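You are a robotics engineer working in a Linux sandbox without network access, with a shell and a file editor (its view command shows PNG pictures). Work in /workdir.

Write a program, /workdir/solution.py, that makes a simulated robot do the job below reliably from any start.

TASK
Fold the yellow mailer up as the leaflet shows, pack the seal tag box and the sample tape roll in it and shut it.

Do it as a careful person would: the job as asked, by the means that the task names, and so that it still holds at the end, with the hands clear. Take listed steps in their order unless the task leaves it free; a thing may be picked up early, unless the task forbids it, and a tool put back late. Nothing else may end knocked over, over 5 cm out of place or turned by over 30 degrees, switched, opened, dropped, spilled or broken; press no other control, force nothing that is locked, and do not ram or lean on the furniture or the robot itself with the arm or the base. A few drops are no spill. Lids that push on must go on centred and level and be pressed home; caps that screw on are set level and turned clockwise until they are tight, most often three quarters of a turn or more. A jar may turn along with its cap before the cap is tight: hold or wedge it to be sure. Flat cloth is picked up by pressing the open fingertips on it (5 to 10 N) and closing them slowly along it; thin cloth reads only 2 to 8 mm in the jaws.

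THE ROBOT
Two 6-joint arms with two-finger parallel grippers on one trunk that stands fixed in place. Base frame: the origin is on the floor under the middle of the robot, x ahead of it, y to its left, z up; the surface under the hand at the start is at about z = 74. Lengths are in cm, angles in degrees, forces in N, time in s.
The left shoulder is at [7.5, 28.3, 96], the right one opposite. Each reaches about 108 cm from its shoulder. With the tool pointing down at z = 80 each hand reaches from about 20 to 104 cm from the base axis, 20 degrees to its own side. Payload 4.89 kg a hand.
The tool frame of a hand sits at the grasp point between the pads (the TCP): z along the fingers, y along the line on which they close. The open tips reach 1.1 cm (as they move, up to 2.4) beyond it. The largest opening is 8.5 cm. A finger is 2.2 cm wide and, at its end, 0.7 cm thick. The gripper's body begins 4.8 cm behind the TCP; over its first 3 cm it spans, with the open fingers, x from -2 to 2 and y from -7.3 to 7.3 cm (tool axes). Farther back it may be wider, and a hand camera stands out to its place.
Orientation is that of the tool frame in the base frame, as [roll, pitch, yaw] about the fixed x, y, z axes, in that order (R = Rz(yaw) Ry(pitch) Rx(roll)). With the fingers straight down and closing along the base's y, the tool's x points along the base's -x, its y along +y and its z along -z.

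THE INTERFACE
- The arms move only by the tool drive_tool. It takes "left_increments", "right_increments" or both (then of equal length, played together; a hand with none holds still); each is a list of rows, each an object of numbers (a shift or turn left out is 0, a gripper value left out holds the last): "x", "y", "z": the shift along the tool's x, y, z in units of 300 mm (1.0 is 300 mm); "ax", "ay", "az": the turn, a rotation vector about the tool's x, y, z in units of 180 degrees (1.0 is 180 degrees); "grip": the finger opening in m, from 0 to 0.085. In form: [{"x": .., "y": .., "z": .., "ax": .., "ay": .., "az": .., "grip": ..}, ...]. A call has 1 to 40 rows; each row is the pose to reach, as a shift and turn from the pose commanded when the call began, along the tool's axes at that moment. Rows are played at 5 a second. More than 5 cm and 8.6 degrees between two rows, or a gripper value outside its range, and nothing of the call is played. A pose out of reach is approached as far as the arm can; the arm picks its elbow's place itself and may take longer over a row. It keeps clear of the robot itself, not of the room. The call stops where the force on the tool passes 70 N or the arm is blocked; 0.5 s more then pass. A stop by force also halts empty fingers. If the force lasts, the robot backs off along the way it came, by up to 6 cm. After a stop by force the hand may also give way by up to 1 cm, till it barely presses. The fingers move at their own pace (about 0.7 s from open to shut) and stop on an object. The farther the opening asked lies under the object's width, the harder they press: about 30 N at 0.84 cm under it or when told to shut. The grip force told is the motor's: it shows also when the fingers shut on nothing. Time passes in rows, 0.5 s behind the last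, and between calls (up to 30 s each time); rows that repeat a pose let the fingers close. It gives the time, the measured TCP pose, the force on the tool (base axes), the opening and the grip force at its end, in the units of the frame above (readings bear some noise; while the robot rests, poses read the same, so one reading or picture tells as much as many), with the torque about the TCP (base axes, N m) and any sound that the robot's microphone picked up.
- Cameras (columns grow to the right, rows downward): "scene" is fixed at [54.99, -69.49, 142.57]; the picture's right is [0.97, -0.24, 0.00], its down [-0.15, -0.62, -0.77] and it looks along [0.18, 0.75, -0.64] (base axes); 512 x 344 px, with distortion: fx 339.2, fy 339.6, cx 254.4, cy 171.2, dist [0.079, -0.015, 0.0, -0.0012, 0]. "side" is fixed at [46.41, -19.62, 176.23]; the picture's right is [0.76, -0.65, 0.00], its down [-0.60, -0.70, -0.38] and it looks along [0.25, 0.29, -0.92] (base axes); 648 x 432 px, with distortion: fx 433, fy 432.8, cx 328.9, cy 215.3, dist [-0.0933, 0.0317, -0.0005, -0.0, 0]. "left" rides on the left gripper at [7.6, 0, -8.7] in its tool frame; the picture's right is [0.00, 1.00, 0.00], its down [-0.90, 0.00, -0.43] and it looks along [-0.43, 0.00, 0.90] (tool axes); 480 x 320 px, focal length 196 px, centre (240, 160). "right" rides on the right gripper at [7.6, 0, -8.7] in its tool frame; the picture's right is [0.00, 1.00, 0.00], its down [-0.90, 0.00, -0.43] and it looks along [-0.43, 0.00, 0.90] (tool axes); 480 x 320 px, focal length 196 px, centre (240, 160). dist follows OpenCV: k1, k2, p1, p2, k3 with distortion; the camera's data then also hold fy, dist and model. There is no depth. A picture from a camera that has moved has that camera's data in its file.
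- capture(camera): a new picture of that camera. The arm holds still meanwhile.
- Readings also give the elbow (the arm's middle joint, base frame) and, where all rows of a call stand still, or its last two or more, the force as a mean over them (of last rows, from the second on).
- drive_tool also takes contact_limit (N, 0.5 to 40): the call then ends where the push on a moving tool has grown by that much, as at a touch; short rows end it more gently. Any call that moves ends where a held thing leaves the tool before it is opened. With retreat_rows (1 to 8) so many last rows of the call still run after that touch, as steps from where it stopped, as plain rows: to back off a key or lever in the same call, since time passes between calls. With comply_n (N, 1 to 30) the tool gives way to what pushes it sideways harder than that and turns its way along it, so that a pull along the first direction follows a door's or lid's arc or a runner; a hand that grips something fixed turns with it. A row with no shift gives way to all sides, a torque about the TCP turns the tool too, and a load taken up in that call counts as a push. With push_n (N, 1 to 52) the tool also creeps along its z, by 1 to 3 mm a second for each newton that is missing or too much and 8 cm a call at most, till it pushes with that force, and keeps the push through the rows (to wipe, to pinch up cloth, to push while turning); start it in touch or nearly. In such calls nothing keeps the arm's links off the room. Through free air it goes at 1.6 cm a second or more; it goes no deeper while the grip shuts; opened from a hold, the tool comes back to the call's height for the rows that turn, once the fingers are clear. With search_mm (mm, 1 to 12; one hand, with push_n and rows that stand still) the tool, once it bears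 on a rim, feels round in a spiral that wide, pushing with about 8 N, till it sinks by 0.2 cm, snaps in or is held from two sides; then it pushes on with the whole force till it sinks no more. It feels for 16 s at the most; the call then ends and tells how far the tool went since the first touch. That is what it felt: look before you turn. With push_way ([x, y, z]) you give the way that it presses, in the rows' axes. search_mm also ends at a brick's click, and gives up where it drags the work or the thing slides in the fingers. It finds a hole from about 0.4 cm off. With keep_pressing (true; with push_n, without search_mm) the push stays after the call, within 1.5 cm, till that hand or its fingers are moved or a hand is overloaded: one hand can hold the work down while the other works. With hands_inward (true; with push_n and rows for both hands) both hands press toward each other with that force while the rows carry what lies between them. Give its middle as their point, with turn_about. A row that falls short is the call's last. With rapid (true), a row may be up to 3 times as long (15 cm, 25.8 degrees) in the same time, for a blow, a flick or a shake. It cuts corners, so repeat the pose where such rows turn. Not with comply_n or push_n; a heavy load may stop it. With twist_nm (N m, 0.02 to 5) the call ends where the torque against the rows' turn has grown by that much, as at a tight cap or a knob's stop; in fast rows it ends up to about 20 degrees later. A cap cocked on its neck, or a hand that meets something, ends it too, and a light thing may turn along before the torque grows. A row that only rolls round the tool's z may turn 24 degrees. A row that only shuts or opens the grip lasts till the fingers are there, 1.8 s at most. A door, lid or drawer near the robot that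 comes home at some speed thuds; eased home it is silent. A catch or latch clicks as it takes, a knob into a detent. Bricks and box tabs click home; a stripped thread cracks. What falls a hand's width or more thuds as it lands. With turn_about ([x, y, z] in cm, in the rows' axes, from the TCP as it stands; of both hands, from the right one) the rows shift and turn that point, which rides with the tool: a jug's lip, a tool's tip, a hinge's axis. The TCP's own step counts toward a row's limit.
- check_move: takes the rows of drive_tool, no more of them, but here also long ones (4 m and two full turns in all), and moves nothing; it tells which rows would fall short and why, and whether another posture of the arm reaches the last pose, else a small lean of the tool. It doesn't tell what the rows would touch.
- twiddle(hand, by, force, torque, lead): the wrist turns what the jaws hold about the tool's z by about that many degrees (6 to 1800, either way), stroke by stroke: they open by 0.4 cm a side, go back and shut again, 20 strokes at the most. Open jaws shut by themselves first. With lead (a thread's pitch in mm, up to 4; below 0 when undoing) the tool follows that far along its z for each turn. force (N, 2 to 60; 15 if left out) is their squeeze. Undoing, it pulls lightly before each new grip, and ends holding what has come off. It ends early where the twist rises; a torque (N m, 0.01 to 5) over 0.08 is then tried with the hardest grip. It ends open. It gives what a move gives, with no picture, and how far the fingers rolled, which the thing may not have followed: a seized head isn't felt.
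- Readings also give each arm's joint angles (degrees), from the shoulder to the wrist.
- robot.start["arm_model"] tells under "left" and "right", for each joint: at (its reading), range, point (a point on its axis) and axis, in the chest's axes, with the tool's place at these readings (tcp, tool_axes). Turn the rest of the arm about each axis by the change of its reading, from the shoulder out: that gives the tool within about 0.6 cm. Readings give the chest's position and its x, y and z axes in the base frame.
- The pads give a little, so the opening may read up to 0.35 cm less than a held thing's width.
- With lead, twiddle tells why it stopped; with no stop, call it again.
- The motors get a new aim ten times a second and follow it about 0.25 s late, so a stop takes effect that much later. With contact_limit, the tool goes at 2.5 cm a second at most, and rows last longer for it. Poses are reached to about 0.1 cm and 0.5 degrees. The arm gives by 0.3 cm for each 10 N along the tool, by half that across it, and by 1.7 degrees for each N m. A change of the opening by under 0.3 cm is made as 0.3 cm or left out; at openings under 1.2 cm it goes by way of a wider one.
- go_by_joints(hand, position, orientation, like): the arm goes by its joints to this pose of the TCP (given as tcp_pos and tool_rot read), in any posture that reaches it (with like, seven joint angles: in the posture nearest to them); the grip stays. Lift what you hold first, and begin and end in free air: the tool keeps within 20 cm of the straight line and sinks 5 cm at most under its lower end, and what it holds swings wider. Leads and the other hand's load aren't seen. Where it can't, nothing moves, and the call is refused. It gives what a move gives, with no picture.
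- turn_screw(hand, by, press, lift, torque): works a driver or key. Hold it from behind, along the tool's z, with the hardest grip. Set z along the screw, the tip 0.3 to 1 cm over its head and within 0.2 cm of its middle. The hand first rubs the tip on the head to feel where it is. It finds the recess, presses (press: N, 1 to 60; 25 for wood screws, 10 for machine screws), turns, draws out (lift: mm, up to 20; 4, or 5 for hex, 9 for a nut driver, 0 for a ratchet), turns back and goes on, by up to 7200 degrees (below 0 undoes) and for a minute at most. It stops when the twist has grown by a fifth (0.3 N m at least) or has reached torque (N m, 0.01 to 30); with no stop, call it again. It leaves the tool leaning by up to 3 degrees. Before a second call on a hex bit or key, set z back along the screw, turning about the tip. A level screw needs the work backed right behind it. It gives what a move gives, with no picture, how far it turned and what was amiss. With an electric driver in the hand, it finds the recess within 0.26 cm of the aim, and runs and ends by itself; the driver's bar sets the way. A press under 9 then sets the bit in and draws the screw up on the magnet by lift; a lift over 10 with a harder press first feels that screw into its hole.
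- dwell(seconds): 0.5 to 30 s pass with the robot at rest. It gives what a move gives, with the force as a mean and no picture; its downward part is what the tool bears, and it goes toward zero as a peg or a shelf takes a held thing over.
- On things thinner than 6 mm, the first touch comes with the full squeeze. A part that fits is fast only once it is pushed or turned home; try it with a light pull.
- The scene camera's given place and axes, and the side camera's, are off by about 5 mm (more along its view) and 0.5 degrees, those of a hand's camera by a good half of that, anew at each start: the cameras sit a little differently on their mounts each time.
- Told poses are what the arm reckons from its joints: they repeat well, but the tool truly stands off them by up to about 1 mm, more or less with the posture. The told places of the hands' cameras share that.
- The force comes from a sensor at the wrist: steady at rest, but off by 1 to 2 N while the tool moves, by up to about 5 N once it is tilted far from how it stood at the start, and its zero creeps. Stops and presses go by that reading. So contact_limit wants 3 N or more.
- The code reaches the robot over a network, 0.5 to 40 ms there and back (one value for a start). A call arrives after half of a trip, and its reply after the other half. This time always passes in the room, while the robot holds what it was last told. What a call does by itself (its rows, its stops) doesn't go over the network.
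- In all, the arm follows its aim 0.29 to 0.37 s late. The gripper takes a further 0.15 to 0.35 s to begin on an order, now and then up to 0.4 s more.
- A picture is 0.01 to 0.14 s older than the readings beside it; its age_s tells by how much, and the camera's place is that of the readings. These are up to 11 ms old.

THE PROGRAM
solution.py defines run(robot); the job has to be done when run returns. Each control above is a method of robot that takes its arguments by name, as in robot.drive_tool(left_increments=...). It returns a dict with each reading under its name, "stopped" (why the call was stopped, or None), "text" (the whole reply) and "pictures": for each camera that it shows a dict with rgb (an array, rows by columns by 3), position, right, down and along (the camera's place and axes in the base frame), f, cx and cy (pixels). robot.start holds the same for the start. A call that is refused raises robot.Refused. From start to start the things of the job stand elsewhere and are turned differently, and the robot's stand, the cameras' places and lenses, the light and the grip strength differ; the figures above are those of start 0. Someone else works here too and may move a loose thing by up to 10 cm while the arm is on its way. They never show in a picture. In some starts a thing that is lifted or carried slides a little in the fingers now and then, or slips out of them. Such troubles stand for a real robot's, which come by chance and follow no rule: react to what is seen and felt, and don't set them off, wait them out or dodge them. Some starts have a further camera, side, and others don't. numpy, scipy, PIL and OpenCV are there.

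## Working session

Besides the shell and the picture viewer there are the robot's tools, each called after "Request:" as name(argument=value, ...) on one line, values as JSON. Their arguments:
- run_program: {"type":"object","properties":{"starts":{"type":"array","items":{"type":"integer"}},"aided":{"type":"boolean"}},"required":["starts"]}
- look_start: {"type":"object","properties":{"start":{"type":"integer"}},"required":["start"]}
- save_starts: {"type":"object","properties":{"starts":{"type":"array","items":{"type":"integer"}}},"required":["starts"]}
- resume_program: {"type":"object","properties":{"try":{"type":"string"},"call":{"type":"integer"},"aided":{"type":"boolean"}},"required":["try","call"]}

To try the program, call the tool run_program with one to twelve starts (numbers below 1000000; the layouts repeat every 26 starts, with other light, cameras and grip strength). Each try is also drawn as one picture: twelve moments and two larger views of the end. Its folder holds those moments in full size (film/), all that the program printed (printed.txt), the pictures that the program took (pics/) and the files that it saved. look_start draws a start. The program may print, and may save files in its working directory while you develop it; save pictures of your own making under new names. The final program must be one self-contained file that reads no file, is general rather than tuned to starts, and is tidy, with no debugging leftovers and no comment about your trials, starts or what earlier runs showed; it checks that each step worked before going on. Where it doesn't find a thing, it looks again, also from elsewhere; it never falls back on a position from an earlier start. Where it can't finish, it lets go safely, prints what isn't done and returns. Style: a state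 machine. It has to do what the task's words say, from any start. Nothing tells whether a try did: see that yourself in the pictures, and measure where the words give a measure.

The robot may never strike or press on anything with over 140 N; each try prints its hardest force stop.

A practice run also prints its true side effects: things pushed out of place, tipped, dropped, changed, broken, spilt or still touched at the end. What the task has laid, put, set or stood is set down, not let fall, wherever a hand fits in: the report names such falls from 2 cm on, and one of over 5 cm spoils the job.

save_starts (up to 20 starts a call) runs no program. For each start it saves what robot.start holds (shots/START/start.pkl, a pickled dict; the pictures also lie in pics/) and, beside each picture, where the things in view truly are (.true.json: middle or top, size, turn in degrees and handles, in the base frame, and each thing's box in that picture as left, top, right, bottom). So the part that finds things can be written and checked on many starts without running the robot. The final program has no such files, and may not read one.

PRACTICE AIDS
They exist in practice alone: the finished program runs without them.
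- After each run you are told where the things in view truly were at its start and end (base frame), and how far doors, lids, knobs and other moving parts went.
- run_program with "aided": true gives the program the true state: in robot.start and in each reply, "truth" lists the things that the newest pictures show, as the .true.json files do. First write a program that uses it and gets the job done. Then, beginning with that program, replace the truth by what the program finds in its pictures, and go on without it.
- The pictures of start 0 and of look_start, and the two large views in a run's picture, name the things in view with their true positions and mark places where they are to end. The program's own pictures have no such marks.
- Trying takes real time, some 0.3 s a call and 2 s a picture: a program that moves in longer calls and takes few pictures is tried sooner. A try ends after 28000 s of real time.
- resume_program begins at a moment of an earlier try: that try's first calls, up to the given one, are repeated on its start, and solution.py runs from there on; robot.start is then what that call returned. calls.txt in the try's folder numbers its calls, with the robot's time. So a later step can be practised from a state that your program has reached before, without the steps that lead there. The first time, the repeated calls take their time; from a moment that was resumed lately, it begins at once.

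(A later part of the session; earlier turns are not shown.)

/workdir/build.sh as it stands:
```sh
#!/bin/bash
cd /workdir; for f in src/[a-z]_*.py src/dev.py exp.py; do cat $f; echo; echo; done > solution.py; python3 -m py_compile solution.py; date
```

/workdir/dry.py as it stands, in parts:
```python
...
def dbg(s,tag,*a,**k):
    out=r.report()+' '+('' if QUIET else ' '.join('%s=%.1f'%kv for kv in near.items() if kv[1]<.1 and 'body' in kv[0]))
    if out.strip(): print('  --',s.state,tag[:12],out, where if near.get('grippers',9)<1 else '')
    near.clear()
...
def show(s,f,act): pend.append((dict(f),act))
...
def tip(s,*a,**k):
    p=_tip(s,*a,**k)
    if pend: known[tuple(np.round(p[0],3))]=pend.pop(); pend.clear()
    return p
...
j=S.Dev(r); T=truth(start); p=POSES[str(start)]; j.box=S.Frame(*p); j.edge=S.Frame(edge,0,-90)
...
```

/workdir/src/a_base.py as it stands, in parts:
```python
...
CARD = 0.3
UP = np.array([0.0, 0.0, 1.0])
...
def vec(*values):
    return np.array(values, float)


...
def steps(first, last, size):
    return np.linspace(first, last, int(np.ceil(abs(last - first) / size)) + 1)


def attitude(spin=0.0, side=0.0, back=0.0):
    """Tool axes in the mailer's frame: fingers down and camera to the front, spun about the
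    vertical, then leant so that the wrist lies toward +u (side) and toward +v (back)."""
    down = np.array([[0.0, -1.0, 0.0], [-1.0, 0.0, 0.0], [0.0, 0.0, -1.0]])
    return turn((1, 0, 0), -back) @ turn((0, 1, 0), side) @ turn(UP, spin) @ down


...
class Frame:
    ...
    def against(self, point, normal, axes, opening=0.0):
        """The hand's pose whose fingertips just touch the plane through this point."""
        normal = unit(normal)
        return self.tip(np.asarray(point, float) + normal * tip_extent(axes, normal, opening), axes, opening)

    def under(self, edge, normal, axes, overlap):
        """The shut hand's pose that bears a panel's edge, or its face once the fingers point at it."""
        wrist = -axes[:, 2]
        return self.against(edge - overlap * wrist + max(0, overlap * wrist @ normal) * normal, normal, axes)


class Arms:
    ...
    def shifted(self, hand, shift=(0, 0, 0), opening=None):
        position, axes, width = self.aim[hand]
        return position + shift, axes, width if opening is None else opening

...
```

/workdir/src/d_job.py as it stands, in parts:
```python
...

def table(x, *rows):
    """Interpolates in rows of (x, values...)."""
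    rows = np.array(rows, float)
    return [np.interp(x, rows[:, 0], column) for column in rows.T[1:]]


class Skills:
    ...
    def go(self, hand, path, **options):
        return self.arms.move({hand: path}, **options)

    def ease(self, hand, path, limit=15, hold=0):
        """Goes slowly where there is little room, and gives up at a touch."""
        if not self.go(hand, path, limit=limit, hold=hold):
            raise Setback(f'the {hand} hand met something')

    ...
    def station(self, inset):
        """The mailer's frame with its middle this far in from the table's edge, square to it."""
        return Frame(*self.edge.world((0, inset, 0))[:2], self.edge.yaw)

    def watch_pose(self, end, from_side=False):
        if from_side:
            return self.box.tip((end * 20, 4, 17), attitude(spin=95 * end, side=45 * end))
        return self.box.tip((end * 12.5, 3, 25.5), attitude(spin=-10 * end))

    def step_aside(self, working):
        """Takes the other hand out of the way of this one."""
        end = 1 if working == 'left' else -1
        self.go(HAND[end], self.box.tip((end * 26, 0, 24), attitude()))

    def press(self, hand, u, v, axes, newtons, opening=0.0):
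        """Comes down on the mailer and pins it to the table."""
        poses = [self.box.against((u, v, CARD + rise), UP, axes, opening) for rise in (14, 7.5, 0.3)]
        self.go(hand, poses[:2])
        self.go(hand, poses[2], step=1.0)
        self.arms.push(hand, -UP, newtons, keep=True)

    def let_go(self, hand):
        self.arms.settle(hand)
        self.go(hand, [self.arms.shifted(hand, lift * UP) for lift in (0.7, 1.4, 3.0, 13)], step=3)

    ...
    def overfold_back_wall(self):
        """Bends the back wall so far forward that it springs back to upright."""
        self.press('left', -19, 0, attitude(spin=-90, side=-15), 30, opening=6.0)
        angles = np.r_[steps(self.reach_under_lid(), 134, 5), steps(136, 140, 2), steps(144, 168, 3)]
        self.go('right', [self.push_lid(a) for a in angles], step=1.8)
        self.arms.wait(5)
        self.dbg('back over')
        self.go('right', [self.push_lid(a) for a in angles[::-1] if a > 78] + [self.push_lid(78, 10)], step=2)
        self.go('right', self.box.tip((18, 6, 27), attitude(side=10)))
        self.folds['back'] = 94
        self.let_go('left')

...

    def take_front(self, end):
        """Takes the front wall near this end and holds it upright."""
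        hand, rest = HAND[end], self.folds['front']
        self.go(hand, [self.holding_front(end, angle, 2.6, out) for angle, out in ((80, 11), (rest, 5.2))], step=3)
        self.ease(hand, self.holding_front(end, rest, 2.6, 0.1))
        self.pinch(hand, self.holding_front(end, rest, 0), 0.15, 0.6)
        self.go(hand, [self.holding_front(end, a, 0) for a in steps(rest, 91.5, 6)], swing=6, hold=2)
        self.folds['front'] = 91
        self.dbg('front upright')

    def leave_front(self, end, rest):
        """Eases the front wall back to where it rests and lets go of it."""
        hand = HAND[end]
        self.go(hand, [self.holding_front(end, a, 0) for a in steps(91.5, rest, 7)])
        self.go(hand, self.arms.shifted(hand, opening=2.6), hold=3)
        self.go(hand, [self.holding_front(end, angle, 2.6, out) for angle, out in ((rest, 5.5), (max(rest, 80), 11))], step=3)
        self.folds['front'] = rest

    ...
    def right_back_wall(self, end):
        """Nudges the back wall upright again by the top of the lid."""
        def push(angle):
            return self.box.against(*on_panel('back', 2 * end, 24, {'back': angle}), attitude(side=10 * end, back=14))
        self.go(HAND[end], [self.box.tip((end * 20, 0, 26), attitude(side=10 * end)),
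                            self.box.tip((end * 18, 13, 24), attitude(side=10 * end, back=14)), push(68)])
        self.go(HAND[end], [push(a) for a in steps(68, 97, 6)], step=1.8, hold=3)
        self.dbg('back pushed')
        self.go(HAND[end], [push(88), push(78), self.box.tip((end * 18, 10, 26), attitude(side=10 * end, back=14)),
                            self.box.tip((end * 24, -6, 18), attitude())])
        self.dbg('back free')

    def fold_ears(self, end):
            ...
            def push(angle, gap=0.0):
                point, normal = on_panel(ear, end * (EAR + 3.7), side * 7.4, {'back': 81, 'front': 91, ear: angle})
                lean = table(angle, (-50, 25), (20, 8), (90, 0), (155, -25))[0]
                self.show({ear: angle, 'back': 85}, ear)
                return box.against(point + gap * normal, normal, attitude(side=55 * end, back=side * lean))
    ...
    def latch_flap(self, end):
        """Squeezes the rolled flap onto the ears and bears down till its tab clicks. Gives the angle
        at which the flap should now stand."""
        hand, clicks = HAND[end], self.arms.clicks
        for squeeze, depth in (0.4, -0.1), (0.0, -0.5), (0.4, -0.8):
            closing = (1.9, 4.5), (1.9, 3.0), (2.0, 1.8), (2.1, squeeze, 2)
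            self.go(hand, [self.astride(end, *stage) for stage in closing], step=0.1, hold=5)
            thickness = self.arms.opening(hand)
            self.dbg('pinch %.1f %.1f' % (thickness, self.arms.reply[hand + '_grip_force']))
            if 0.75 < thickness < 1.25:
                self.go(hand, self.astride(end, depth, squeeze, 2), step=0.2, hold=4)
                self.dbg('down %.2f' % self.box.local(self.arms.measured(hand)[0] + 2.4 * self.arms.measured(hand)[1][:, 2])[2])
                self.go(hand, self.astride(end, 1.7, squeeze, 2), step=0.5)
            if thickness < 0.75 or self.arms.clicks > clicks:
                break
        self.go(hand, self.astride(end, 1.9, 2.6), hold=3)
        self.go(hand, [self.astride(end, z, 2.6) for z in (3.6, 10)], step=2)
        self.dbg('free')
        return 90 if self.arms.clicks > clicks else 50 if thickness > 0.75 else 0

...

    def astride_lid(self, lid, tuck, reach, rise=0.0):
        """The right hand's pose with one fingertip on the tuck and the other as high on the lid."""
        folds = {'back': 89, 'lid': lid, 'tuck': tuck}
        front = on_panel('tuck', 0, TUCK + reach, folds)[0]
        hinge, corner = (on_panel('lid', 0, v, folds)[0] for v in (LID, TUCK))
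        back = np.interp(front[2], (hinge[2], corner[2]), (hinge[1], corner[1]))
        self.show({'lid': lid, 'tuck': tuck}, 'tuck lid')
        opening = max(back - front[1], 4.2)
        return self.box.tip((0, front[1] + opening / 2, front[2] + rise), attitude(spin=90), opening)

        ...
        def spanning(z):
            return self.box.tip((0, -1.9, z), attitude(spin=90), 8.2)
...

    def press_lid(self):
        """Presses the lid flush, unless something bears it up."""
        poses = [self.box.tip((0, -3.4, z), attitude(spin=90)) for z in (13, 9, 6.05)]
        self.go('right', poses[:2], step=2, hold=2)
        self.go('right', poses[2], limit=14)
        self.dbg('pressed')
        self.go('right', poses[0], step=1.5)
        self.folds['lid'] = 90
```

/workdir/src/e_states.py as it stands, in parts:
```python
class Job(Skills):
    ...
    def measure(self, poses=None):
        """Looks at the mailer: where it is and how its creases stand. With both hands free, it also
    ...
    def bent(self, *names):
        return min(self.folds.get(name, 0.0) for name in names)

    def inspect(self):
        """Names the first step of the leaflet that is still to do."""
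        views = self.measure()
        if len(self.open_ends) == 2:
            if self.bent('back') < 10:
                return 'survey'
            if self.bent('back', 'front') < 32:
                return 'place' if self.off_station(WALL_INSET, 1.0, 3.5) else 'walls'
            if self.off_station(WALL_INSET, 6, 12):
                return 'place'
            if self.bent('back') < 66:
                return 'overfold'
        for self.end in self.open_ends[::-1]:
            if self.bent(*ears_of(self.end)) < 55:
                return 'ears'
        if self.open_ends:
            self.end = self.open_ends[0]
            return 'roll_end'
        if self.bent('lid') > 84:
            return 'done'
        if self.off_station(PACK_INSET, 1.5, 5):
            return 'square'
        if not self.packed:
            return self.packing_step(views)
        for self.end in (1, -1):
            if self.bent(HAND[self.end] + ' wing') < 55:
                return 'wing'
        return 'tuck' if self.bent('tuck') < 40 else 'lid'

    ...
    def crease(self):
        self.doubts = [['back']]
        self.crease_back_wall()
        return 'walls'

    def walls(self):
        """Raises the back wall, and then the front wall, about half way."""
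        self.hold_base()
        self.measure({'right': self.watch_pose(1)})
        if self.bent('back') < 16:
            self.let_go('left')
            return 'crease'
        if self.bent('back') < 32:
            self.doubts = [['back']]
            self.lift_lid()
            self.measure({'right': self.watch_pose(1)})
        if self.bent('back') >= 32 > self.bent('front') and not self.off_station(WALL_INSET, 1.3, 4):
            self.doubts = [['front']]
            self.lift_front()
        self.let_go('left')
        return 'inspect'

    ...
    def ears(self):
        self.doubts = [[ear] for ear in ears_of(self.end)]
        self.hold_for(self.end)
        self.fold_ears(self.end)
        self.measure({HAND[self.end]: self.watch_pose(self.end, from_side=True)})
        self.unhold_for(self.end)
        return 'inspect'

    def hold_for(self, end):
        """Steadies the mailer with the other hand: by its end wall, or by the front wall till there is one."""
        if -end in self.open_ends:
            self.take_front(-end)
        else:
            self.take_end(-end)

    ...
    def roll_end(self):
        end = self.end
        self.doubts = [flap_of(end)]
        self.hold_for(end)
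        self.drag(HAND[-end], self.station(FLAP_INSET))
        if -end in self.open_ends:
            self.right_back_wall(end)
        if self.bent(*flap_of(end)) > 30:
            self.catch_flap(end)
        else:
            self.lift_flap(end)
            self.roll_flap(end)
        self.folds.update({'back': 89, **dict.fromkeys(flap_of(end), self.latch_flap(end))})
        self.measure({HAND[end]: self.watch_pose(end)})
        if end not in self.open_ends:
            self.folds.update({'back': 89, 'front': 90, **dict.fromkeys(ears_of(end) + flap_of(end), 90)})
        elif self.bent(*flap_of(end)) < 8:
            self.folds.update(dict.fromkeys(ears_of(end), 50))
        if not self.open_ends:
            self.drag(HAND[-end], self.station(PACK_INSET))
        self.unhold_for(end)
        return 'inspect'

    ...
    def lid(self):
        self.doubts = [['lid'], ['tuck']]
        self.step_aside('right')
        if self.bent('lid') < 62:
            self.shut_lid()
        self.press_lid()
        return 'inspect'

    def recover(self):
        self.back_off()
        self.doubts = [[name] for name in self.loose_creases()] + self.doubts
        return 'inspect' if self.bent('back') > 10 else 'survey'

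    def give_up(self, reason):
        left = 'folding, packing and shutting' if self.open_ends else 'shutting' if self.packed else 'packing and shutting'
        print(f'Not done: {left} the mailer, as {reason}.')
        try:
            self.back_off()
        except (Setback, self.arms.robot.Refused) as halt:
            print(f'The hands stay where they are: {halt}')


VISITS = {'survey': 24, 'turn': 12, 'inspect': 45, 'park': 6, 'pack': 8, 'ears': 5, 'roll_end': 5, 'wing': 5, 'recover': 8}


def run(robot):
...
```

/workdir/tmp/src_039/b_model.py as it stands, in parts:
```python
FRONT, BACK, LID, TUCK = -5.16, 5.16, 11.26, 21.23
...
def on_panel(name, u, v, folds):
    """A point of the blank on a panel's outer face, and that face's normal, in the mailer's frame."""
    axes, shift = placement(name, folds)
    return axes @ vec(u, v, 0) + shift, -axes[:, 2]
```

```bash
cd /workdir; for s in 3 8 14 6 5; do echo "-- $s"; ./lg 042_start$s 170 | grep -e ' pinch ' -e '^ down [-0-9]' -e click -e '^ free' | sed 's/d\[[^]]*\]//' | cut -c1-110; done
```

```text
-- 3
 pinch 0.9 23.6  -0.0 riw=111 rwt=69 L[-1 -3 2] R [-0 5 -2]
 down 1.53  0.2 L[-1 -1 1] R [ 3 1 35]
 pinch 0.9 38.0  0.2 L[-2 -2 2] R [1 5 1]
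 down 1.85  0.6 L[-3 -1 0] R [ 5 -1 50]
 pinch 0.9 23.7  -0.0 L[-1 -1 3] R [-1 4 1]
 # heard: click
 down 1.10  0.6 riw=94 rwt=86 L[-0 -0 -0] R [ 3 -1 38]
 free  -0.2 riw=90 rwt=89 L[-1 -1 2] R [0 1 0]
 pinch 0.9 22.5  -0.3 liw=110 lwt=70 L[-1 2 -3] R [ 0 -0 3]
 # heard: click
 down 1.54  -0.3 liw=97 lwt=83 L[-3 -3 30] R [1 1 1]
 free  -0.0 L[ 0 -0 0] R [-1 1 1]
-- 8
 pinch 1.0 20.1  -0.2 riw=111 rwt=69 L[-2 -3 3] R [-1 2 -4]
 down 1.44  0.1 L[-2 -2 1] R [ 2 -0 27]
 pinch 1.0 29.8  0.1 L[-1 -2 4] R [-2 2 -1]
 down 1.70  0.3 L[-2 -1 2] R [ 2 -3 40]
 pinch 1.0 19.5  -0.3 L[-1 -2 3] R [-3 1 -1]
 # heard: click
 down 1.16  0.4 riw=92 rwt=89 L[ 0 -0 -0] R [ 1 -2 36]
 free  -0.3 riw=89 L[ 0 -0 1] R [-0 -0 -1]
 pinch 1.0 19.7  -0.2 liw=110 lwt=70 L[-1 1 -2] R [ 1 -2 1]
 # heard: click
 down 1.27  -0.5 liw=92 lwt=88 L[-3 0 25] R [ 1 -3 1]
 free  -0.2 liw=90 L[ 0 -1 -0] R [-1 -1 -1]
-- 14
 pinch 1.0 25.0  0.3 riw=111 rwt=69 L[ 0 -1 3] R [-1 0 0]
 down 1.52  0.1 L[-0 -0 1] R [ 1 -2 30]
 pinch 1.0 30.8  0.4 L[-1 -2 3] R [ 0 1 -0]
 down 1.52  0.4 L[-2 -1 2] R [ 4 -4 39]
 pinch 1.0 23.5  0.3 L[-1 -2 3] R [-0 1 0]
 # heard: click
 down 1.24  0.4 riw=90 rwt=91 L[-0 -1 0] R [ 3 -5 39]
 free  -0.1 L[1 0 2] R [-1 -0 -0]
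 pinch 1.0 23.3  -0.1 liw=110 lwt=70 L[-1 1 -2] R [ 0 -2 1]
 # heard: click
 down 1.34  -0.2 liw=97 lwt=84 L[-2 1 27] R [ 1 -2 1]
 free  0.1 L[ 0 0 -0] R [-1 -1 -0]
-- 6
 pinch 1.1 7.5  -0.1 riw=110 rwt=69 L[ 1 -2 1] R [ 1 1 -1]
 # heard: click
 down 1.08  -0.1 bw=89 riw=87 rwt=94 L[ 2 -2 -1] R [ 2 -2 23]
 free  0.1 t1 L[ 1 -1 1] R [ 0 -0 -0]
 pinch 1.0 16.6  -0.1 liw=110 lwt=70 L[ 4 2 -3] R [-1 -1 2]
 # heard: click
 down 1.25  -0.1 liw=92 lwt=88 L[ 2 -1 26] R [-2 -0 2]
 free  -0.1 L[ 0 1 -0] R [ 1 -0 0]
-- 5
 pinch 1.0 31.1  0.5 riw=109 rwt=71 L[-2 -2 4] R [ 1 1 -4]
 # heard: click
 down 1.42  0.5 riw=98 rwt=83 L[-2 -2 2] R [ 5 -2 29]
 free  0.1 riw=96 L[-0 -0 4] R [-0 -0 -1]
 pinch 1.0 32.4  0.2 liw=110 lwt=70 L[-3 3 -2] R [ 2 -3 0]
 # heard: click
 down 1.46  -0.1 liw=97 lwt=83 L[-6 0 31] R [ 3 -2 -0]
 free  0.4 L[-1 0 -0] R [-0 -1 -2]
```

```bash
cd /workdir; cp -r src tmp/src_042; python3 - <<'E'
import re
p='src/d_job.py'; s=open(p).read()
i=s.index('    def astride_lid('); j=s.index('    def press_lid(')
s=s[:i]+'''    def spanning(self, front, back):
        """The right hand's pose with its fingertips at these two points."""
        _, run, climb = back - front
        return self.box.tip((front + back) / 2, attitude(spin=90, back=-np.degrees(np.arctan2(climb, run))),
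                            np.hypot(run, climb))

    def shut_lid(self):
        """Squeezes the tuck under the lid, swings both down and lets the tuck go behind the front wall."""
        def on_lid(lid, reach=5.8):
            return on_panel('lid', 0, LID + reach, {'back': 89, 'lid': lid})[0]

        def on_tuck(lid, tuck, reach):
            self.show({'lid': lid, 'tuck': tuck}, 'tuck lid')
            return on_panel('tuck', 0, TUCK + reach, {'back': 89, 'lid': lid, 'tuck': tuck})[0]

        def squeezing(lid, tuck, reach, rise=0.0):
            front, hinge, corner = on_tuck(lid, tuck, reach), on_lid(lid, 0), on_lid(lid, TUCK - LID)
            width = max(np.interp(front[2], (hinge[2], corner[2]), (hinge[1], corner[1])) - front[1], 4.2)
            return self.spanning(front + rise * UP, front + vec(0, width, rise))

        def bearing(lid):
            return self.spanning(on_lid(lid) - vec(0, 7, 0), on_lid(lid))
        ajar, rest = max(self.bent('lid'), 0), max(self.bent('tuck'), 56)
        self.go('right', [self.box.tip((6, -2, 27), attitude(spin=90, back=-20), 4), squeezing(ajar, rest, 3.8, 4)])
        path = [squeezing(ajar + lid, max(tuck, rest), 3.8) for lid, tuck in ((0, 56), (4, 75), (9, 92), (15, 108))]
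        self.go('right', path + [squeezing(lid, 112, 3.4) for lid in steps(min(ajar + 20, 42), 42, 5)], step=0.7)
        self.dbg('lid 42')
        stages = (50, 116, 3.1), (57, 119, 2.9), (63, 119, 2.7), (69, 116, 2.45), (74, 112, 2.2)
        self.go('right', [self.spanning(on_tuck(*stage), on_lid(stage[0])) for stage in stages[:3]], step=0.3, swing=3, hold=2)
        self.dbg('lid 63')
        self.go('right', [self.spanning(on_tuck(*stage), on_lid(stage[0])) for stage in stages[3:]], step=0.3, swing=3, hold=2)
        self.dbg('lid 74')
        self.go('right', bearing(78), step=0.25, swing=3, hold=2)
        self.dbg('lid 78')
        self.go('right', bearing(95), step=0.25, hold=2)
        self.dbg('down')
        self.go('right', self.arms.shifted('right', 6 * UP), step=0.7)
        self.folds.update({'lid': 90, 'tuck': 90})

    def hold_corner(self):
        """Pins the mailer by the top of its left front corner, which the lid leaves free."""
        self.press('left', -8.7, FRONT - 0.1, attitude(side=-45), 18, height=6.3)

    def open_lid(self):
        """Hooks a fingertip under the tuck and bends the lid back, so that it stands nearly upright again."""
        axes = attitude(side=65)

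        def lifting(lid, out=0.0):
            self.show({'lid': lid}, 'tuck')
            edge, normal = on_panel('tuck', 7.76 + out, TUCK + 2.2, {**self.folds, 'lid': lid})
            return self.box.under(edge - CARD * normal, -normal, axes, 2.2)
        first = self.bent('lid') + 7
        self.go('right', [self.box.tip((24, -6, 16), attitude(side=40)), lifting(first, 6)])
        self.ease('right', lifting(first))
        self.go('right', [lifting(lid) for lid in steps(first, -38, 6)], step=1.2, hold=8)
        self.dbg('lid back')
        self.go('right', [lifting(lid) for lid in steps(-38, 28, 8)] + [lifting(28, 7)], step=2)
        self.folds['lid'] = 12

'''+s[j:]
s=s.replace('''    def press(self, hand, u, v, axes, newtons, opening=0.0):
        """Comes down on the mailer and pins it to the table."""
        poses = [self.box.against((u, v, CARD + rise), UP, axes, opening) for rise in (14, 7.5, 0.3)]''','''    def press(self, hand, u, v, axes, newtons, opening=0.0, height=CARD):
        """Comes down on the mailer and pins it to the table."""
        poses = [self.box.against((u, v, height + rise), UP, axes, opening) for rise in (14, 7.5, 0.3)]''')
s=s.replace("(0.4, -0.1), (0.0, -0.5), (0.4, -0.8):","(0.4, -0.3), (0.4, -0.9), (0.0, -1.0), (0.6, -1.1):")
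s=s.replace("steps(144, 168, 3)]","steps(144, 162, 3)]").replace("self.folds['back'] = 94","self.folds['back'] = 91")
s=s.replace("for a in steps(68, 97, 6)]","for a in steps(68, 99, 6)]")
s=s.replace('''    def take_front(self, end):
        """Takes the front wall near this end and holds it upright."""''','''    def take_front(self, end, upright):
        """Takes the front wall near this end and holds it at this angle."""''')
s=s.replace("steps(rest, 91.5, 6)], swing=6, hold=2)\n        self.folds['front'] = 91","steps(rest, upright, 6)], swing=6, hold=2)\n        self.folds['front'] = upright")
s=s.replace("for a in steps(91.5, rest, 7)])","for a in steps(self.folds['front'], rest, 7)])")
s=s.replace("{'back': 81, 'front': 91, ear: angle}","{'back': 81, 'front': 87, ear: angle}")
open(p,'w').write(s)
p='src/e_states.py'; s=open(p).read()
s=s.replace("self.hold_for(self.end)\n        self.fold_ears","self.hold_for(self.end, 88)\n        self.fold_ears")
s=s.replace("def hold_for(self, end):","def hold_for(self, end, upright):").replace("self.take_front(-end)","self.take_front(-end, upright)").replace("self.hold_for(end)","self.hold_for(end, 91.5)")
s=s.replace('''        if self.bent('lid') > 84:
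            return 'done'
''','''        if self.bent('lid') > 82:
            return 'done'
        if self.bent('lid') > 25:
            return 'press_home' if self.bent('lid') > 66 else 'lid_again'
''')
s=s.replace('''        if self.bent('lid') < 62:
            self.shut_lid()
        self.press_lid()
        return 'inspect'
''','''        self.shut_lid()
        return 'press_home'

    def lid_again(self):
        """Opens a lid whose tuck has missed the front wall, and shuts it anew."""
        self.hold_corner()
        self.open_lid()
        self.doubts = [['lid']]
        self.measure({'right': self.watch_pose(1, from_side=True)})
        self.doubts = [['lid'], ['tuck']]
        if self.bent('lid') < 28:
            self.shut_lid()
        self.let_go('left')
        return 'press_home' if self.bent('lid') > 66 else 'inspect'

    def press_home(self):
        self.doubts = [['lid'], ['tuck']]
        self.step_aside('right')
        self.press_lid()
        return 'inspect'
''')
open(p,'w').write(s)
E
cat dry.py | head -70; cat mkres.py
```

```text
import sys,numpy as np,cv2,kin,kin_hull,solution as S
def inside(poly,Q):
    a=poly; b=np.roll(poly,-1,0); x=Q[:,0:1]; y=Q[:,1:2]
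    c=((a[:,1]>y)!=(b[:,1]>y))&(x<(b[:,0]-a[:,0])*(y-a[:,1])/(b[:,1]-a[:,1]+1e-12)+a[:,0])
    return c.sum(1)%2==1
sys.path.insert(0,'/workdir/tmp'); from col import truth,P as POSES
start=int(sys.argv[1]); first=sys.argv[2] if len(sys.argv)>2 else 'survey'; last=sys.argv[3] if len(sys.argv)>3 else 'done'
import pickle,os
_st=pickle.load(open('/workdir/shots/%d/start.pkl'%start,'rb'))
class _R: start=_st
edge=S.table_edge([S.View(h,_st['pictures'][h],np.zeros(6),S.Arms(_R).aim) for h in S.HANDS]); edge=round((edge.x-53.2)/5)*5+53.2
r=kin.Fake(start,edge); J=[]; tags=[]; near={}; QUIET=os.environ.get('Q')
def dbg(s,tag,*a,**k):
    out=r.report()+' '+('' if QUIET else ' '.join('%s=%.1f'%kv for kv in near.items() if kv[1]<.1 and 'body' in kv[0]))
    if out.strip(): print('  --',s.state,tag[:12],out, where if near.get('grippers',9)<1 else '')
    near.clear()
pend=[]; where=[]
def show(s,f,act): pend.append((dict(f),act))
known={}
_tip=S.Frame.tip
def tip(s,*a,**k):
    p=_tip(s,*a,**k)
    if pend: known[tuple(np.round(p[0],3))]=pend.pop(); pend.clear()
    return p
S.Frame.tip=tip
def dist(P,name,folds):
    R,t=S.placement(name,folds); Q=(P-t)@R; poly=np.array(S.PANELS[name][3],float)
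    a=poly; b=np.roll(poly,-1,0); d=b-a; w=Q[:,None,:2]-a; tt=np.clip((w*d).sum(2)/np.maximum((d*d).sum(1),1e-9),0,1)
    e=np.linalg.norm(w-tt[...,None]*d,axis=2).min(1); e[inside(poly,Q[:,:2])]=0
    return np.hypot(e,np.maximum(np.abs(Q[:,2]-.15)-.15,0)).min()
state=[{},'']
def check():
    if not J: return
    j=J[0]; C={}
    for h,(p,R,o) in r.pose.items():
        k=known.get(tuple(np.round(p,3)))
        if k is None and len(known):
            K=np.array(list(known)); d=np.linalg.norm(K-p,axis=1); i=d.argmin()
            if d[i]<.05: k=known[tuple(K[i])]
        if k and h in r.moving: state[:]=k; state.append(True)
        pad,body=kin_hull.cloud(o); C[h]=(j.box.local(p+pad@R.T),j.box.local(p+body@R.T))
    on=len(state)>2; f,act=state[:2]; del state[2:]
    for h,(pad,body) in C.items():
        H=h[0].upper()
        for n in S.PANELS:
            par=n; moved=False
            while par: moved|=par in f; par=S.PANELS[par][0]
            if moved and not on: continue
            folds={**j.folds,**(f if on else {})}
            for tag,P in (('pad',pad),('body',body)):
                if tag=='pad' and (n in act or abs(S.placement(n,folds)[0][2,2])>.99 and S.placement(n,folds)[1][2]<1): continue
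                key=H+tag+':'+n.replace(' ','_'); near[key]=min(near.get(key,9),dist(P,n,folds))
        W=j.box.world(body); near[H+'table']=min(near.get(H+'table',9),np.hypot(np.maximum(edge-W[:,0],0),np.maximum(W[:,2]-74,0)).min())
    from scipy.spatial import cKDTree
    D=cKDTree(np.vstack(C['left'])).query(np.vstack(C['right']))[0]
    if D.min()<near.get('grippers',9): near['grippers']=D.min(); where[:]=[np.round(np.vstack(C['right'])[D.argmin()],1),np.round(C['right'][0][0],1)]
r.check=check
S.Dev.dbg=dbg; S.Dev.cmp=dbg; S.Job.show=show
def look(s,poses): s.arms.move(poses,hold=2); return [type('V',(),{'hand':'left'})()]
S.Dev.look=look
j=S.Dev(r); T=truth(start); p=POSES[str(start)]; j.box=S.Frame(*p); j.edge=S.Frame(edge,0,-90)
if first!='survey': j.box=j.station(6.5)
for it in j.items: it.score=1
if not QUIET: J.append(j)
S.search_mailer=lambda *a:(j.box,{},1); S.table_edge=lambda v:j.edge; S.calibrate=lambda v,f:(f,j.mount); S.read_mailer=lambda v,f,fo,*a,**k:(f,fo,1); S.fit_mailer=lambda *a,**k:(0,0,1)
S.Dev.pinch=lambda s,h,p,*a:s.go(h,p); S.print=lambda *a:None
_r=S.Dev.latch_flap; tries=[0]
_o=S.Arms.opening
def rf(s,e):
    S.Arms.opening=lambda *a:1.0; _r(s,e); S.Arms.opening=_o; tries[0]+=1; return 50 if os.environ.get('SPRUNG') and tries[0]%2 else 90
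import sys,pickle,numpy as np
d=pickle.load(open('/workdir/runs/%s/look%02d.pkl'%(sys.argv[1],int(sys.argv[2])),'rb')); r=lambda v:[round(float(x),3) for x in v]
print('''def _first(s):
    CALLS[0]=%d; s.count=%s; s.box=Frame(*%s); s.edge=Frame(*%s); _=%s; s.doubts=%s; s.packed=%s; s.cams=['side','scene'] if %s else ['scene']; s.aided=True
    s.folds=%s; s.mount={h:np.array(m) for h,m in %s.items()}
    for h in HANDS: s.arms.aim[h]=s.arms.aim[h][:2]+(0.0 if s.arms.opening(h)<.2 else s.arms.opening(h),)
    return 'inspect'
Dev.first_state=_first'''%(d['call'],sys.argv[2],r(d['box']),r(d['edge']),d['open_ends'],d['doubts'],d.get('packed',False),'side' in ' '.join(__import__('os').listdir('/workdir/runs/%s/pics'%sys.argv[1])),{k:round(float(v)) for k,v in d['folds'].items()},{h:r(m) for h,m in d['mount'].items()}))
print('call',d['call'],file=sys.stderr)
```

```bash
cd /workdir; python3 - <<'E'
p='src/d_job.py'; s=open(p).read()
i=s.index('    def shut_lid('); j=s.index('    def hold_corner(')
s=s[:i]+'''    def squeeze_tuck(self):
        """Folds the tuck under the lid between the right hand's fingers, with the lid half way down."""
        def squeezing(lid, tuck, reach, rise=0.0):
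            self.show({'lid': lid, 'tuck': tuck}, 'tuck lid')
            front, hinge, corner = on_tuck(lid, tuck, reach), on_lid(lid, 0), on_lid(lid, TUCK - LID)
            width = max(np.interp(front[2], (hinge[2], corner[2]), (hinge[1], corner[1])) - front[1], 4.2)
            return self.spanning(front + rise * UP, front + vec(0, width, rise))
        ajar, rest = max(self.bent('lid'), 0), max(self.bent('tuck'), 56)
        self.go('right', [self.box.tip((6, -2, 27), attitude(spin=90, back=-20), 4), squeezing(ajar, rest, 3.8, 4)])
        path = [squeezing(ajar + lid, max(tuck, rest), 3.8) for lid, tuck in ((0, 56), (4, 75), (9, 92), (15, 108))]
        self.go('right', path + [squeezing(lid, 112, 3.4) for lid in steps(min(ajar + 20, 42), 42, 5)], step=0.7)
        self.dbg('lid 42')

    def swing_lid_down(self):
        """Guides the squeezed tuck in behind the front wall, lets it go there and bears the lid down."""
        def guiding(lid, tuck, reach):
            self.show({'lid': lid, 'tuck': tuck}, 'tuck lid')
            return self.spanning(on_tuck(lid, tuck, reach), on_lid(lid, 5.8))

        def bearing(lid):
            self.show({'lid': lid, 'tuck': 180 - lid}, 'tuck lid')
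            return self.spanning(on_lid(lid, 5.8) - vec(0, 7, 0), on_lid(lid, 5.8))
        stages = (50, 116, 3.1), (57, 119, 2.9), (63, 119, 2.7), (69, 116, 2.45), (74, 112, 2.2)
        self.go('right', [guiding(*stage) for stage in stages[:3]], step=0.3, swing=3, hold=2)
        self.dbg('lid 63')
        self.go('right', [guiding(*stage) for stage in stages[3:]], step=0.3, swing=3, hold=2)
        self.dbg('lid 74')
        self.go('right', bearing(78), step=0.25, swing=3, hold=2)
        self.dbg('lid 78')
        self.go('right', bearing(95), step=0.25, hold=2)
        self.dbg('down')
        self.go('right', self.arms.shifted('right', 6 * UP), step=0.7)
        self.folds.update({'lid': 90, 'tuck': 90})

'''+s[j:]
s=s.replace('''def table(x, *rows):''','''def on_lid(lid, reach):
    """The point on the middle line of the lid, bent so far, at this distance from its crease."""
    return on_panel('lid', 0, LID + reach, {'back': 89, 'lid': lid})[0]


def on_tuck(lid, tuck, reach):
    return on_panel('tuck', 0, TUCK + reach, {'back': 89, 'lid': lid, 'tuck': tuck})[0]


def table(x, *rows):''')
s=s.replace("self.press('left', -8.7, FRONT - 0.1,","self.press('left', -8.6, FRONT,")
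open(p,'w').write(s)
p='src/e_states.py'; s=open(p).read()
s=s.replace('''        self.shut_lid()
        return 'press_home'
''','''        self.squeeze_tuck()
        self.swing_lid_down()
        return 'press_home'
''')
s=s.replace('''        self.doubts = [['lid'], ['tuck']]
        if self.bent('lid') < 28:
            self.shut_lid()
        self.let_go('left')
        return 'press_home' if self.bent('lid') > 66 else 'inspect'
''','''        self.doubts = [['lid'], ['tuck']]
        if self.bent('lid') > 28:
            self.let_go('left')
            return 'inspect'
        self.squeeze_tuck()
        self.let_go('left')
        self.step_aside('right')
        self.swing_lid_down()
        return 'press_home'
''')
open(p,'w').write(s)
E
sed -n '70,200p' dry.py; ./build.sh
```

```text
    S.Arms.opening=lambda *a:1.0; _r(s,e); S.Arms.opening=_o; tries[0]+=1; return 50 if os.environ.get('SPRUNG') and tries[0]%2 else 90
S.Dev.latch_flap=rf
_n=S.Dev.nudge
def nu(s,it,g): _n(s,it,g); it.frame=S.Frame(*s.box.world((g,0,0))[:2],-90)
S.Dev.nudge=nu
for it in j.items: c=T[it.name]; it.frame=S.Frame(*c['centre'][:2],-90 if it.round else (c['yaw']+90)%180-180)
S.Item.find=lambda s,*a,**k:s.frame; S.Item.sightings=lambda *a:[]; S.Dev.has_grip=lambda *a:True
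_c=S.Dev.carry
def carry(s,item,stages): item.frame=stages[-1][0]; return _c(s,item,stages)
S.Dev.carry=carry
st=first; seq=[]
while st!=last and len(seq)<70: j.state=st; seq.append(st); st=getattr(j,st)(); dbg(j,'end')
print(start,edge,'t=%d'%r.t,' '.join(x for x in seq if x not in('survey','inspect')))
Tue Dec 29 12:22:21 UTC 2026
```

```bash
cd /workdir; python3 - <<'E'
s=open('dry.py').read()
s=s.replace("st=first; seq=[]","""if os.environ.get('AJAR'):
    j.box=j.station(8); j.packed=True; j.folds={n:90 for n in S.PANELS}; j.folds.update(lid=53,tuck=49,base=0)
st=first; seq=[]""")
open('dry.py','w').write(s)
E
AJAR=1 python3 dry.py 0 inspect | cut -c1-220; AJAR=1 Q=1 python3 dry.py 4 inspect | cut -c1-200;  Q=1 python3 dry.py 0 | cut -c1-200; python3 mkres.py 042_start0 27 > exp.py; ./build.sh; cat exp.py | cut -c1-200
```

```text
0 53.2 t=55 lid_again press_home
4 63.2 t=55 lid_again press_home
  -- crease lifted Rj4=10.8  
  -- walls front up Rj4=10.8  
  -- tuck tuck over hands=2.2  
  -- tuck end hands=2.2  
0 53.2 t=562 turn turn calibrate crease walls overfold ears ears roll_end roll_end pack make_room pack wing wing tuck lid press_home
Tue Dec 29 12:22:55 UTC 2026
def _first(s):
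    CALLS[0]=296; s.count=27; s.box=Frame(*[61.637, -0.189, -89.549]); s.edge=Frame(*[53.549, 0.0, -90.116]); _=[]; s.doubts=[['lid'], ['tuck']]; s.packed=True; s.cams=['side','scene'] if True else ['
    s.folds={'back': 89, 'front': 90, 'left back ear': 90, 'right back ear': 90, 'left front ear': 90, 'right front ear': 90, 'right outer': 90, 'right top': 90, 'right inner': 90, 'lid': 90, 'tuck': 
    for h in HANDS: s.arms.aim[h]=s.arms.aim[h][:2]+(0.0 if s.arms.opening(h)<.2 else s.arms.opening(h),)
    return 'inspect'
Dev.first_state=_firstcall 296
```

Request:
resume_program(try="042_start0", call=296, aided=true)

```text
start 0: the program ran to its end; ended at 705 s after 38 calls; force stops 0; side effects: none; picture: runs/043_start0/film.png
truly, at the start (base frame, cm): yellow mailer middle [67.0, 7.3, 74.1], turned -107.0 degrees; seal tag box middle [75.3, 41.8, 74.8], turned -149.0 degrees; yellow mailer inside top [67.4, 7.2, 74.3], turned -107.0 degrees; sample tape roll middle [71.8, -32.8, 74.9], turned -80.0 degrees; yellow mailer right inner wall middle [61.6, -11.0, 74.1], turned to -0.0 degrees (shut 90.0, open 0.0); yellow mailer right wall top middle [62.5, -7.8, 74.1], turned to -0.0 degrees (shut 90.0, open 0.0); yellow mailer right front ear middle [56.1, -1.2, 74.1], turned to -0.0 degrees (shut 90.0, open 0.0); yellow mailer right outer wall middle [63.5, -4.6, 74.1], turned to -0.0 degrees (shut 90.0, open 0.0); yellow mailer left front ear middle [62.5, 20.4, 74.1], turned to -0.0 degrees (shut 90.0, open 0.0); yellow mailer right back ear middle [71.6, -5.7, 74.1], turned to 0.0 degrees (shut 90.0, open 0.0); yellow mailer left inner wall middle [72.5, 25.6, 74.1], turned to -0.0 degrees (shut 90.0, open 0.0); yellow mailer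 left wall top middle [71.5, 22.5, 74.1], turned to -0.0 degrees (shut 90.0, open 0.0); yellow mailer left outer wall middle [70.6, 19.2, 74.1], turned to -0.0 degrees (shut 90.0, open 0.0); yellow mailer front wall middle [59.2, 9.7, 74.1], turned to 0.0 degrees (shut 90.0, open 0.0); yellow mailer right lid wing middle [79.7, -7.3, 74.1], turned to 0.0 degrees (shut 90.0, open 0.0); yellow mailer back wall middle [74.9, 5.0, 74.1], turned to -0.0 degrees (shut 90.0, open 0.0)
truly, at the end (base frame, cm): yellow mailer left wall top middle [62.5, 9.0, 80.2], turned to 94.7 degrees (shut 90.0, open 0.0); yellow mailer right wall top middle [62.0, -9.0, 80.3], turned to 86.9 degrees (shut 90.0, open 0.0); yellow mailer left outer wall middle [62.5, 9.3, 77.2], turned to 89.6 degrees (shut 90.0, open 0.0); yellow mailer right outer wall middle [62.0, -9.4, 77.2], turned to 89.6 degrees (shut 90.0, open 0.0); yellow mailer left lid wing middle [62.6, 8.2, 77.8], turned to 89.8 degrees (shut 90.0, open 0.0); yellow mailer right lid wing middle [62.2, -8.2, 77.8], turned to 89.0 degrees (shut 90.0, open 0.0); yellow mailer left inner wall middle [62.5, 8.6, 77.2], turned to 84.6 degrees (shut 90.0, open 0.0); yellow mailer right inner wall middle [62.0, -8.6, 77.3], turned to 92.4 degrees (shut 90.0, open 0.0); yellow mailer lid middle [62.3, 0.0, 80.0], turned to 91.4 degrees (shut 90.0, open 0.0); yellow mailer back wall middle [67.3, -0.2, 77.2], turned to 91.2 degrees (shut 90.0, open 0.0); yellow mailer front wall middle [57.1, 0.1, 77.2], turned to 89.2 degrees (shut 90.0, open 0.0)
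truly, parts that move: yellow mailer right inner wall turns from 90 (shut) to 0 (open) degrees: -0 at the start, -0 to 110.4 on the way, 92.4 at the end; yellow mailer right wall top turns from 90 (shut) to 0 (open) degrees: -0 at the start, -0 to 98 on the way, 86.9 at the end; yellow mailer right front ear turns from 90 (shut) to 0 (open) degrees: -0 at the start, -0 to 153.9 on the way, 89.4 at the end; yellow mailer right outer wall turns from 90 (shut) to 0 (open) degrees: -0 at the start, -0 to 90.4 on the way, 89.6 at the end; yellow mailer left front ear turns from 90 (shut) to 0 (open) degrees: -0 at the start, -0 to 153.7 on the way, 89.4 at the end; yellow mailer right back ear turns from 90 (shut) to 0 (open) degrees: 0 at the start, -69.6 to 150.5 on the way, 89.5 at the end; yellow mailer left inner wall turns from 90 (shut) to 0 (open) degrees: -0 at the start, -0 to 109.3 on the way, 84.6 at the end; yellow mailer left wall top turns from 90 (shut) to 0 (open) degrees: -0 at the start, -0.2 to 98.2 on the way, 94.7 at the end
```

```bash
cd /workdir; ./lg 043_start0 150
```

```text
*28 seen 0.96 lid=53 tuck=49 (61.9 -0.2 -89.5) d[-0.07 -0.01] -0.1 lbe=90 lfe=90 liw=91 llw=90 low=90 lwt=89 rbe=90 rfe=90 riw=92 rlw=89 row=90 rwt=87
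== lid_again t=636 c=300
 lid back d[-0.13 0.2 ] 0.6 fw=91 lbe=89 lfe=90 lid=-32 liw=84 llw=90 low=90 lwt=95 rbe=89 rlw=87 rwt=87 tf=45 L[ 1 -1 18] R [ 1 -0 -2]
*29 seen 0.95 lid=-3 tuck=49 (62.7 -0.1 -92.6) d[-0 -0.67] 3.7 bw=89 fw=91 lbe=89 lfe=90 lid=-5 liw=84 llw=90 low=90 lwt=95 rlw=87 rwt=87 tf=54 
 lid 42 d[-0 -0.64] 3.8 bw=89 lid=37 tf=117 L[ 2 -0 17] R [ 1 -2 2]
 # resync left 0.7
 lid 63 d[-0.03 -0.21] 1.5 bw=91 lid=57 rfe=90 riw=92 tf=122 L[ 0 -0 0] R [ 1 -0 5]
 lid 74 d[-0.06 -0.17] 1.0 lid=67 tf=119 L[ 1 -0 0] R [ 1 -1 5]
 lid 78 d[-0.12 -0.48] 1.5 lid=73 tf=103 L[ 1 -0 0] R [-0 0 2]
 down d[-0.08 -0.48] 1.0 lid=91 tf=88 L[ 1 -0 0] R [ 2 -1 4]
== press_home t=694 c=325
 pressed d[-0.08 -0.48] 1.0 L[ 1 -0 0] R [ 1 -1 2]
*30 seen 0.96 lid=86 tuck=90 (62.3 -0.0 -91.9) d[-0.03 -0.08] 0.4 lbe=90 lfe=89 liw=85 llw=90 low=90 lwt=95 rbe=90 rfe=89 riw=92 rlw=89 row=90 rwt=87 
The mailer is folded, packed and shut.
```

View /workdir/runs/043_start0/film.png

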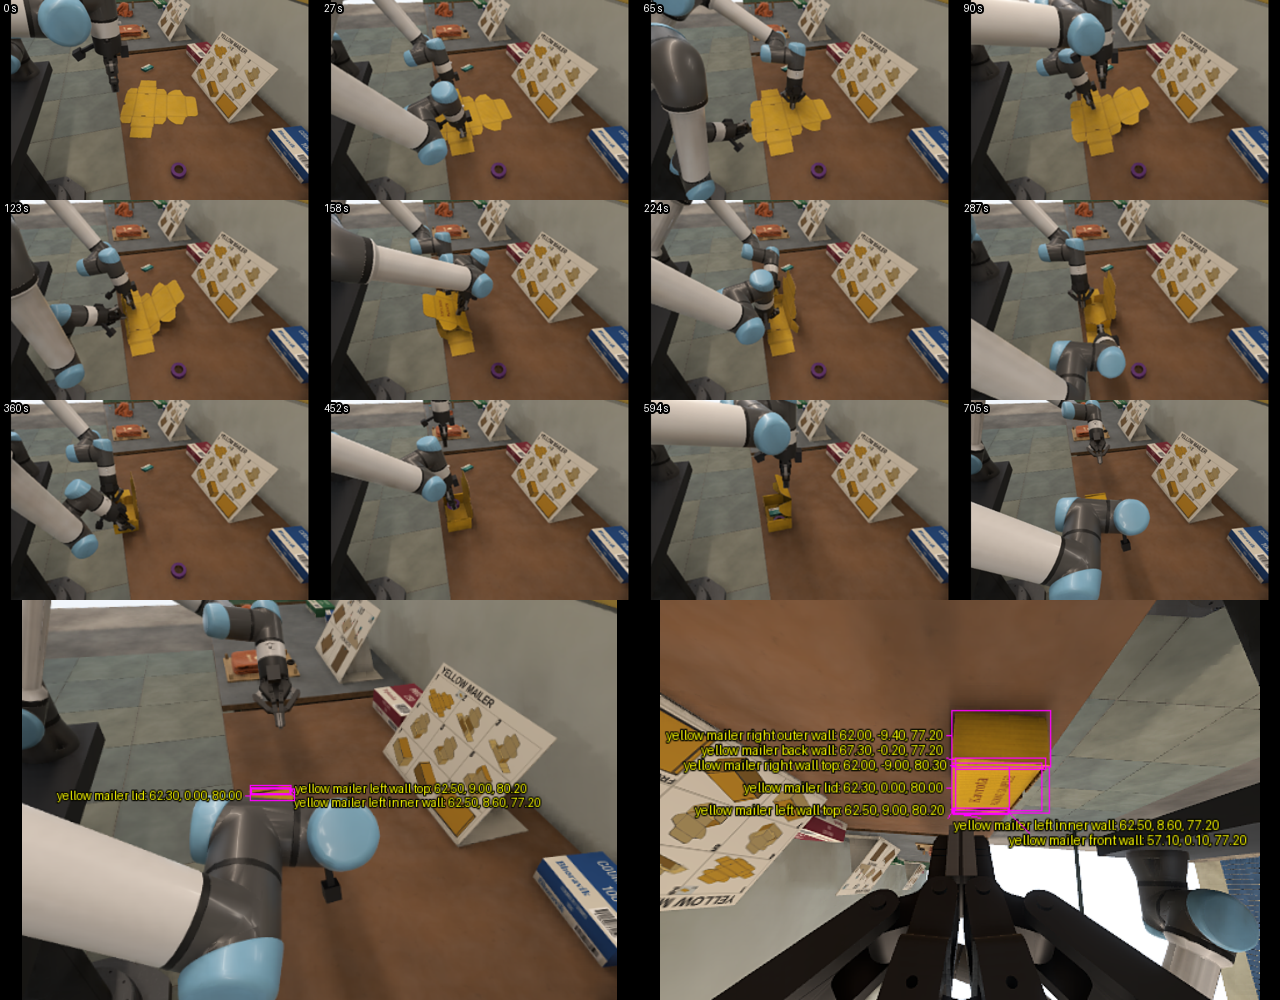

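```bash
cd /workdir; python3 - <<'E'
p='src/d_job.py'; s=open(p).read()
s=s.replace("(50, 116, 3.1), (57, 119, 2.9), (63, 119, 2.7), (69, 116, 2.45), (74, 112, 2.2)","(50, 114, 3.1), (57, 116, 2.9), (63, 116, 2.7), (69, 113, 2.45), (75, 109, 2.2)")
s=s.replace("attitude(side=-45), 18, height=6.3","attitude(side=-45), 13, height=6.3").replace("steps(first, -38, 6)","steps(first, -32, 6)").replace("steps(-38, 28, 8)","steps(-32, 20, 8)").replace("lifting(28, 7)","lifting(20, 7)").replace("self.folds['lid'] = 12","self.folds['lid'] = 2")
open(p,'w').write(s)
p='src/e_states.py'; s=open(p).read()
s=s.replace("self.measure({'right': self.watch_pose(1, from_side=True)})","self.measure({'right': self.watch_pose(1)})")
open(p,'w').write(s)
E
: > exp.py; ./build.sh; Q=1 python3 dry.py 4 | tail -1
```

```text
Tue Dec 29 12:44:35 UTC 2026
4 63.2 t=595 park turn turn turn calibrate crease walls overfold ears ears roll_end roll_end pack make_room pack wing wing tuck lid press_home
```

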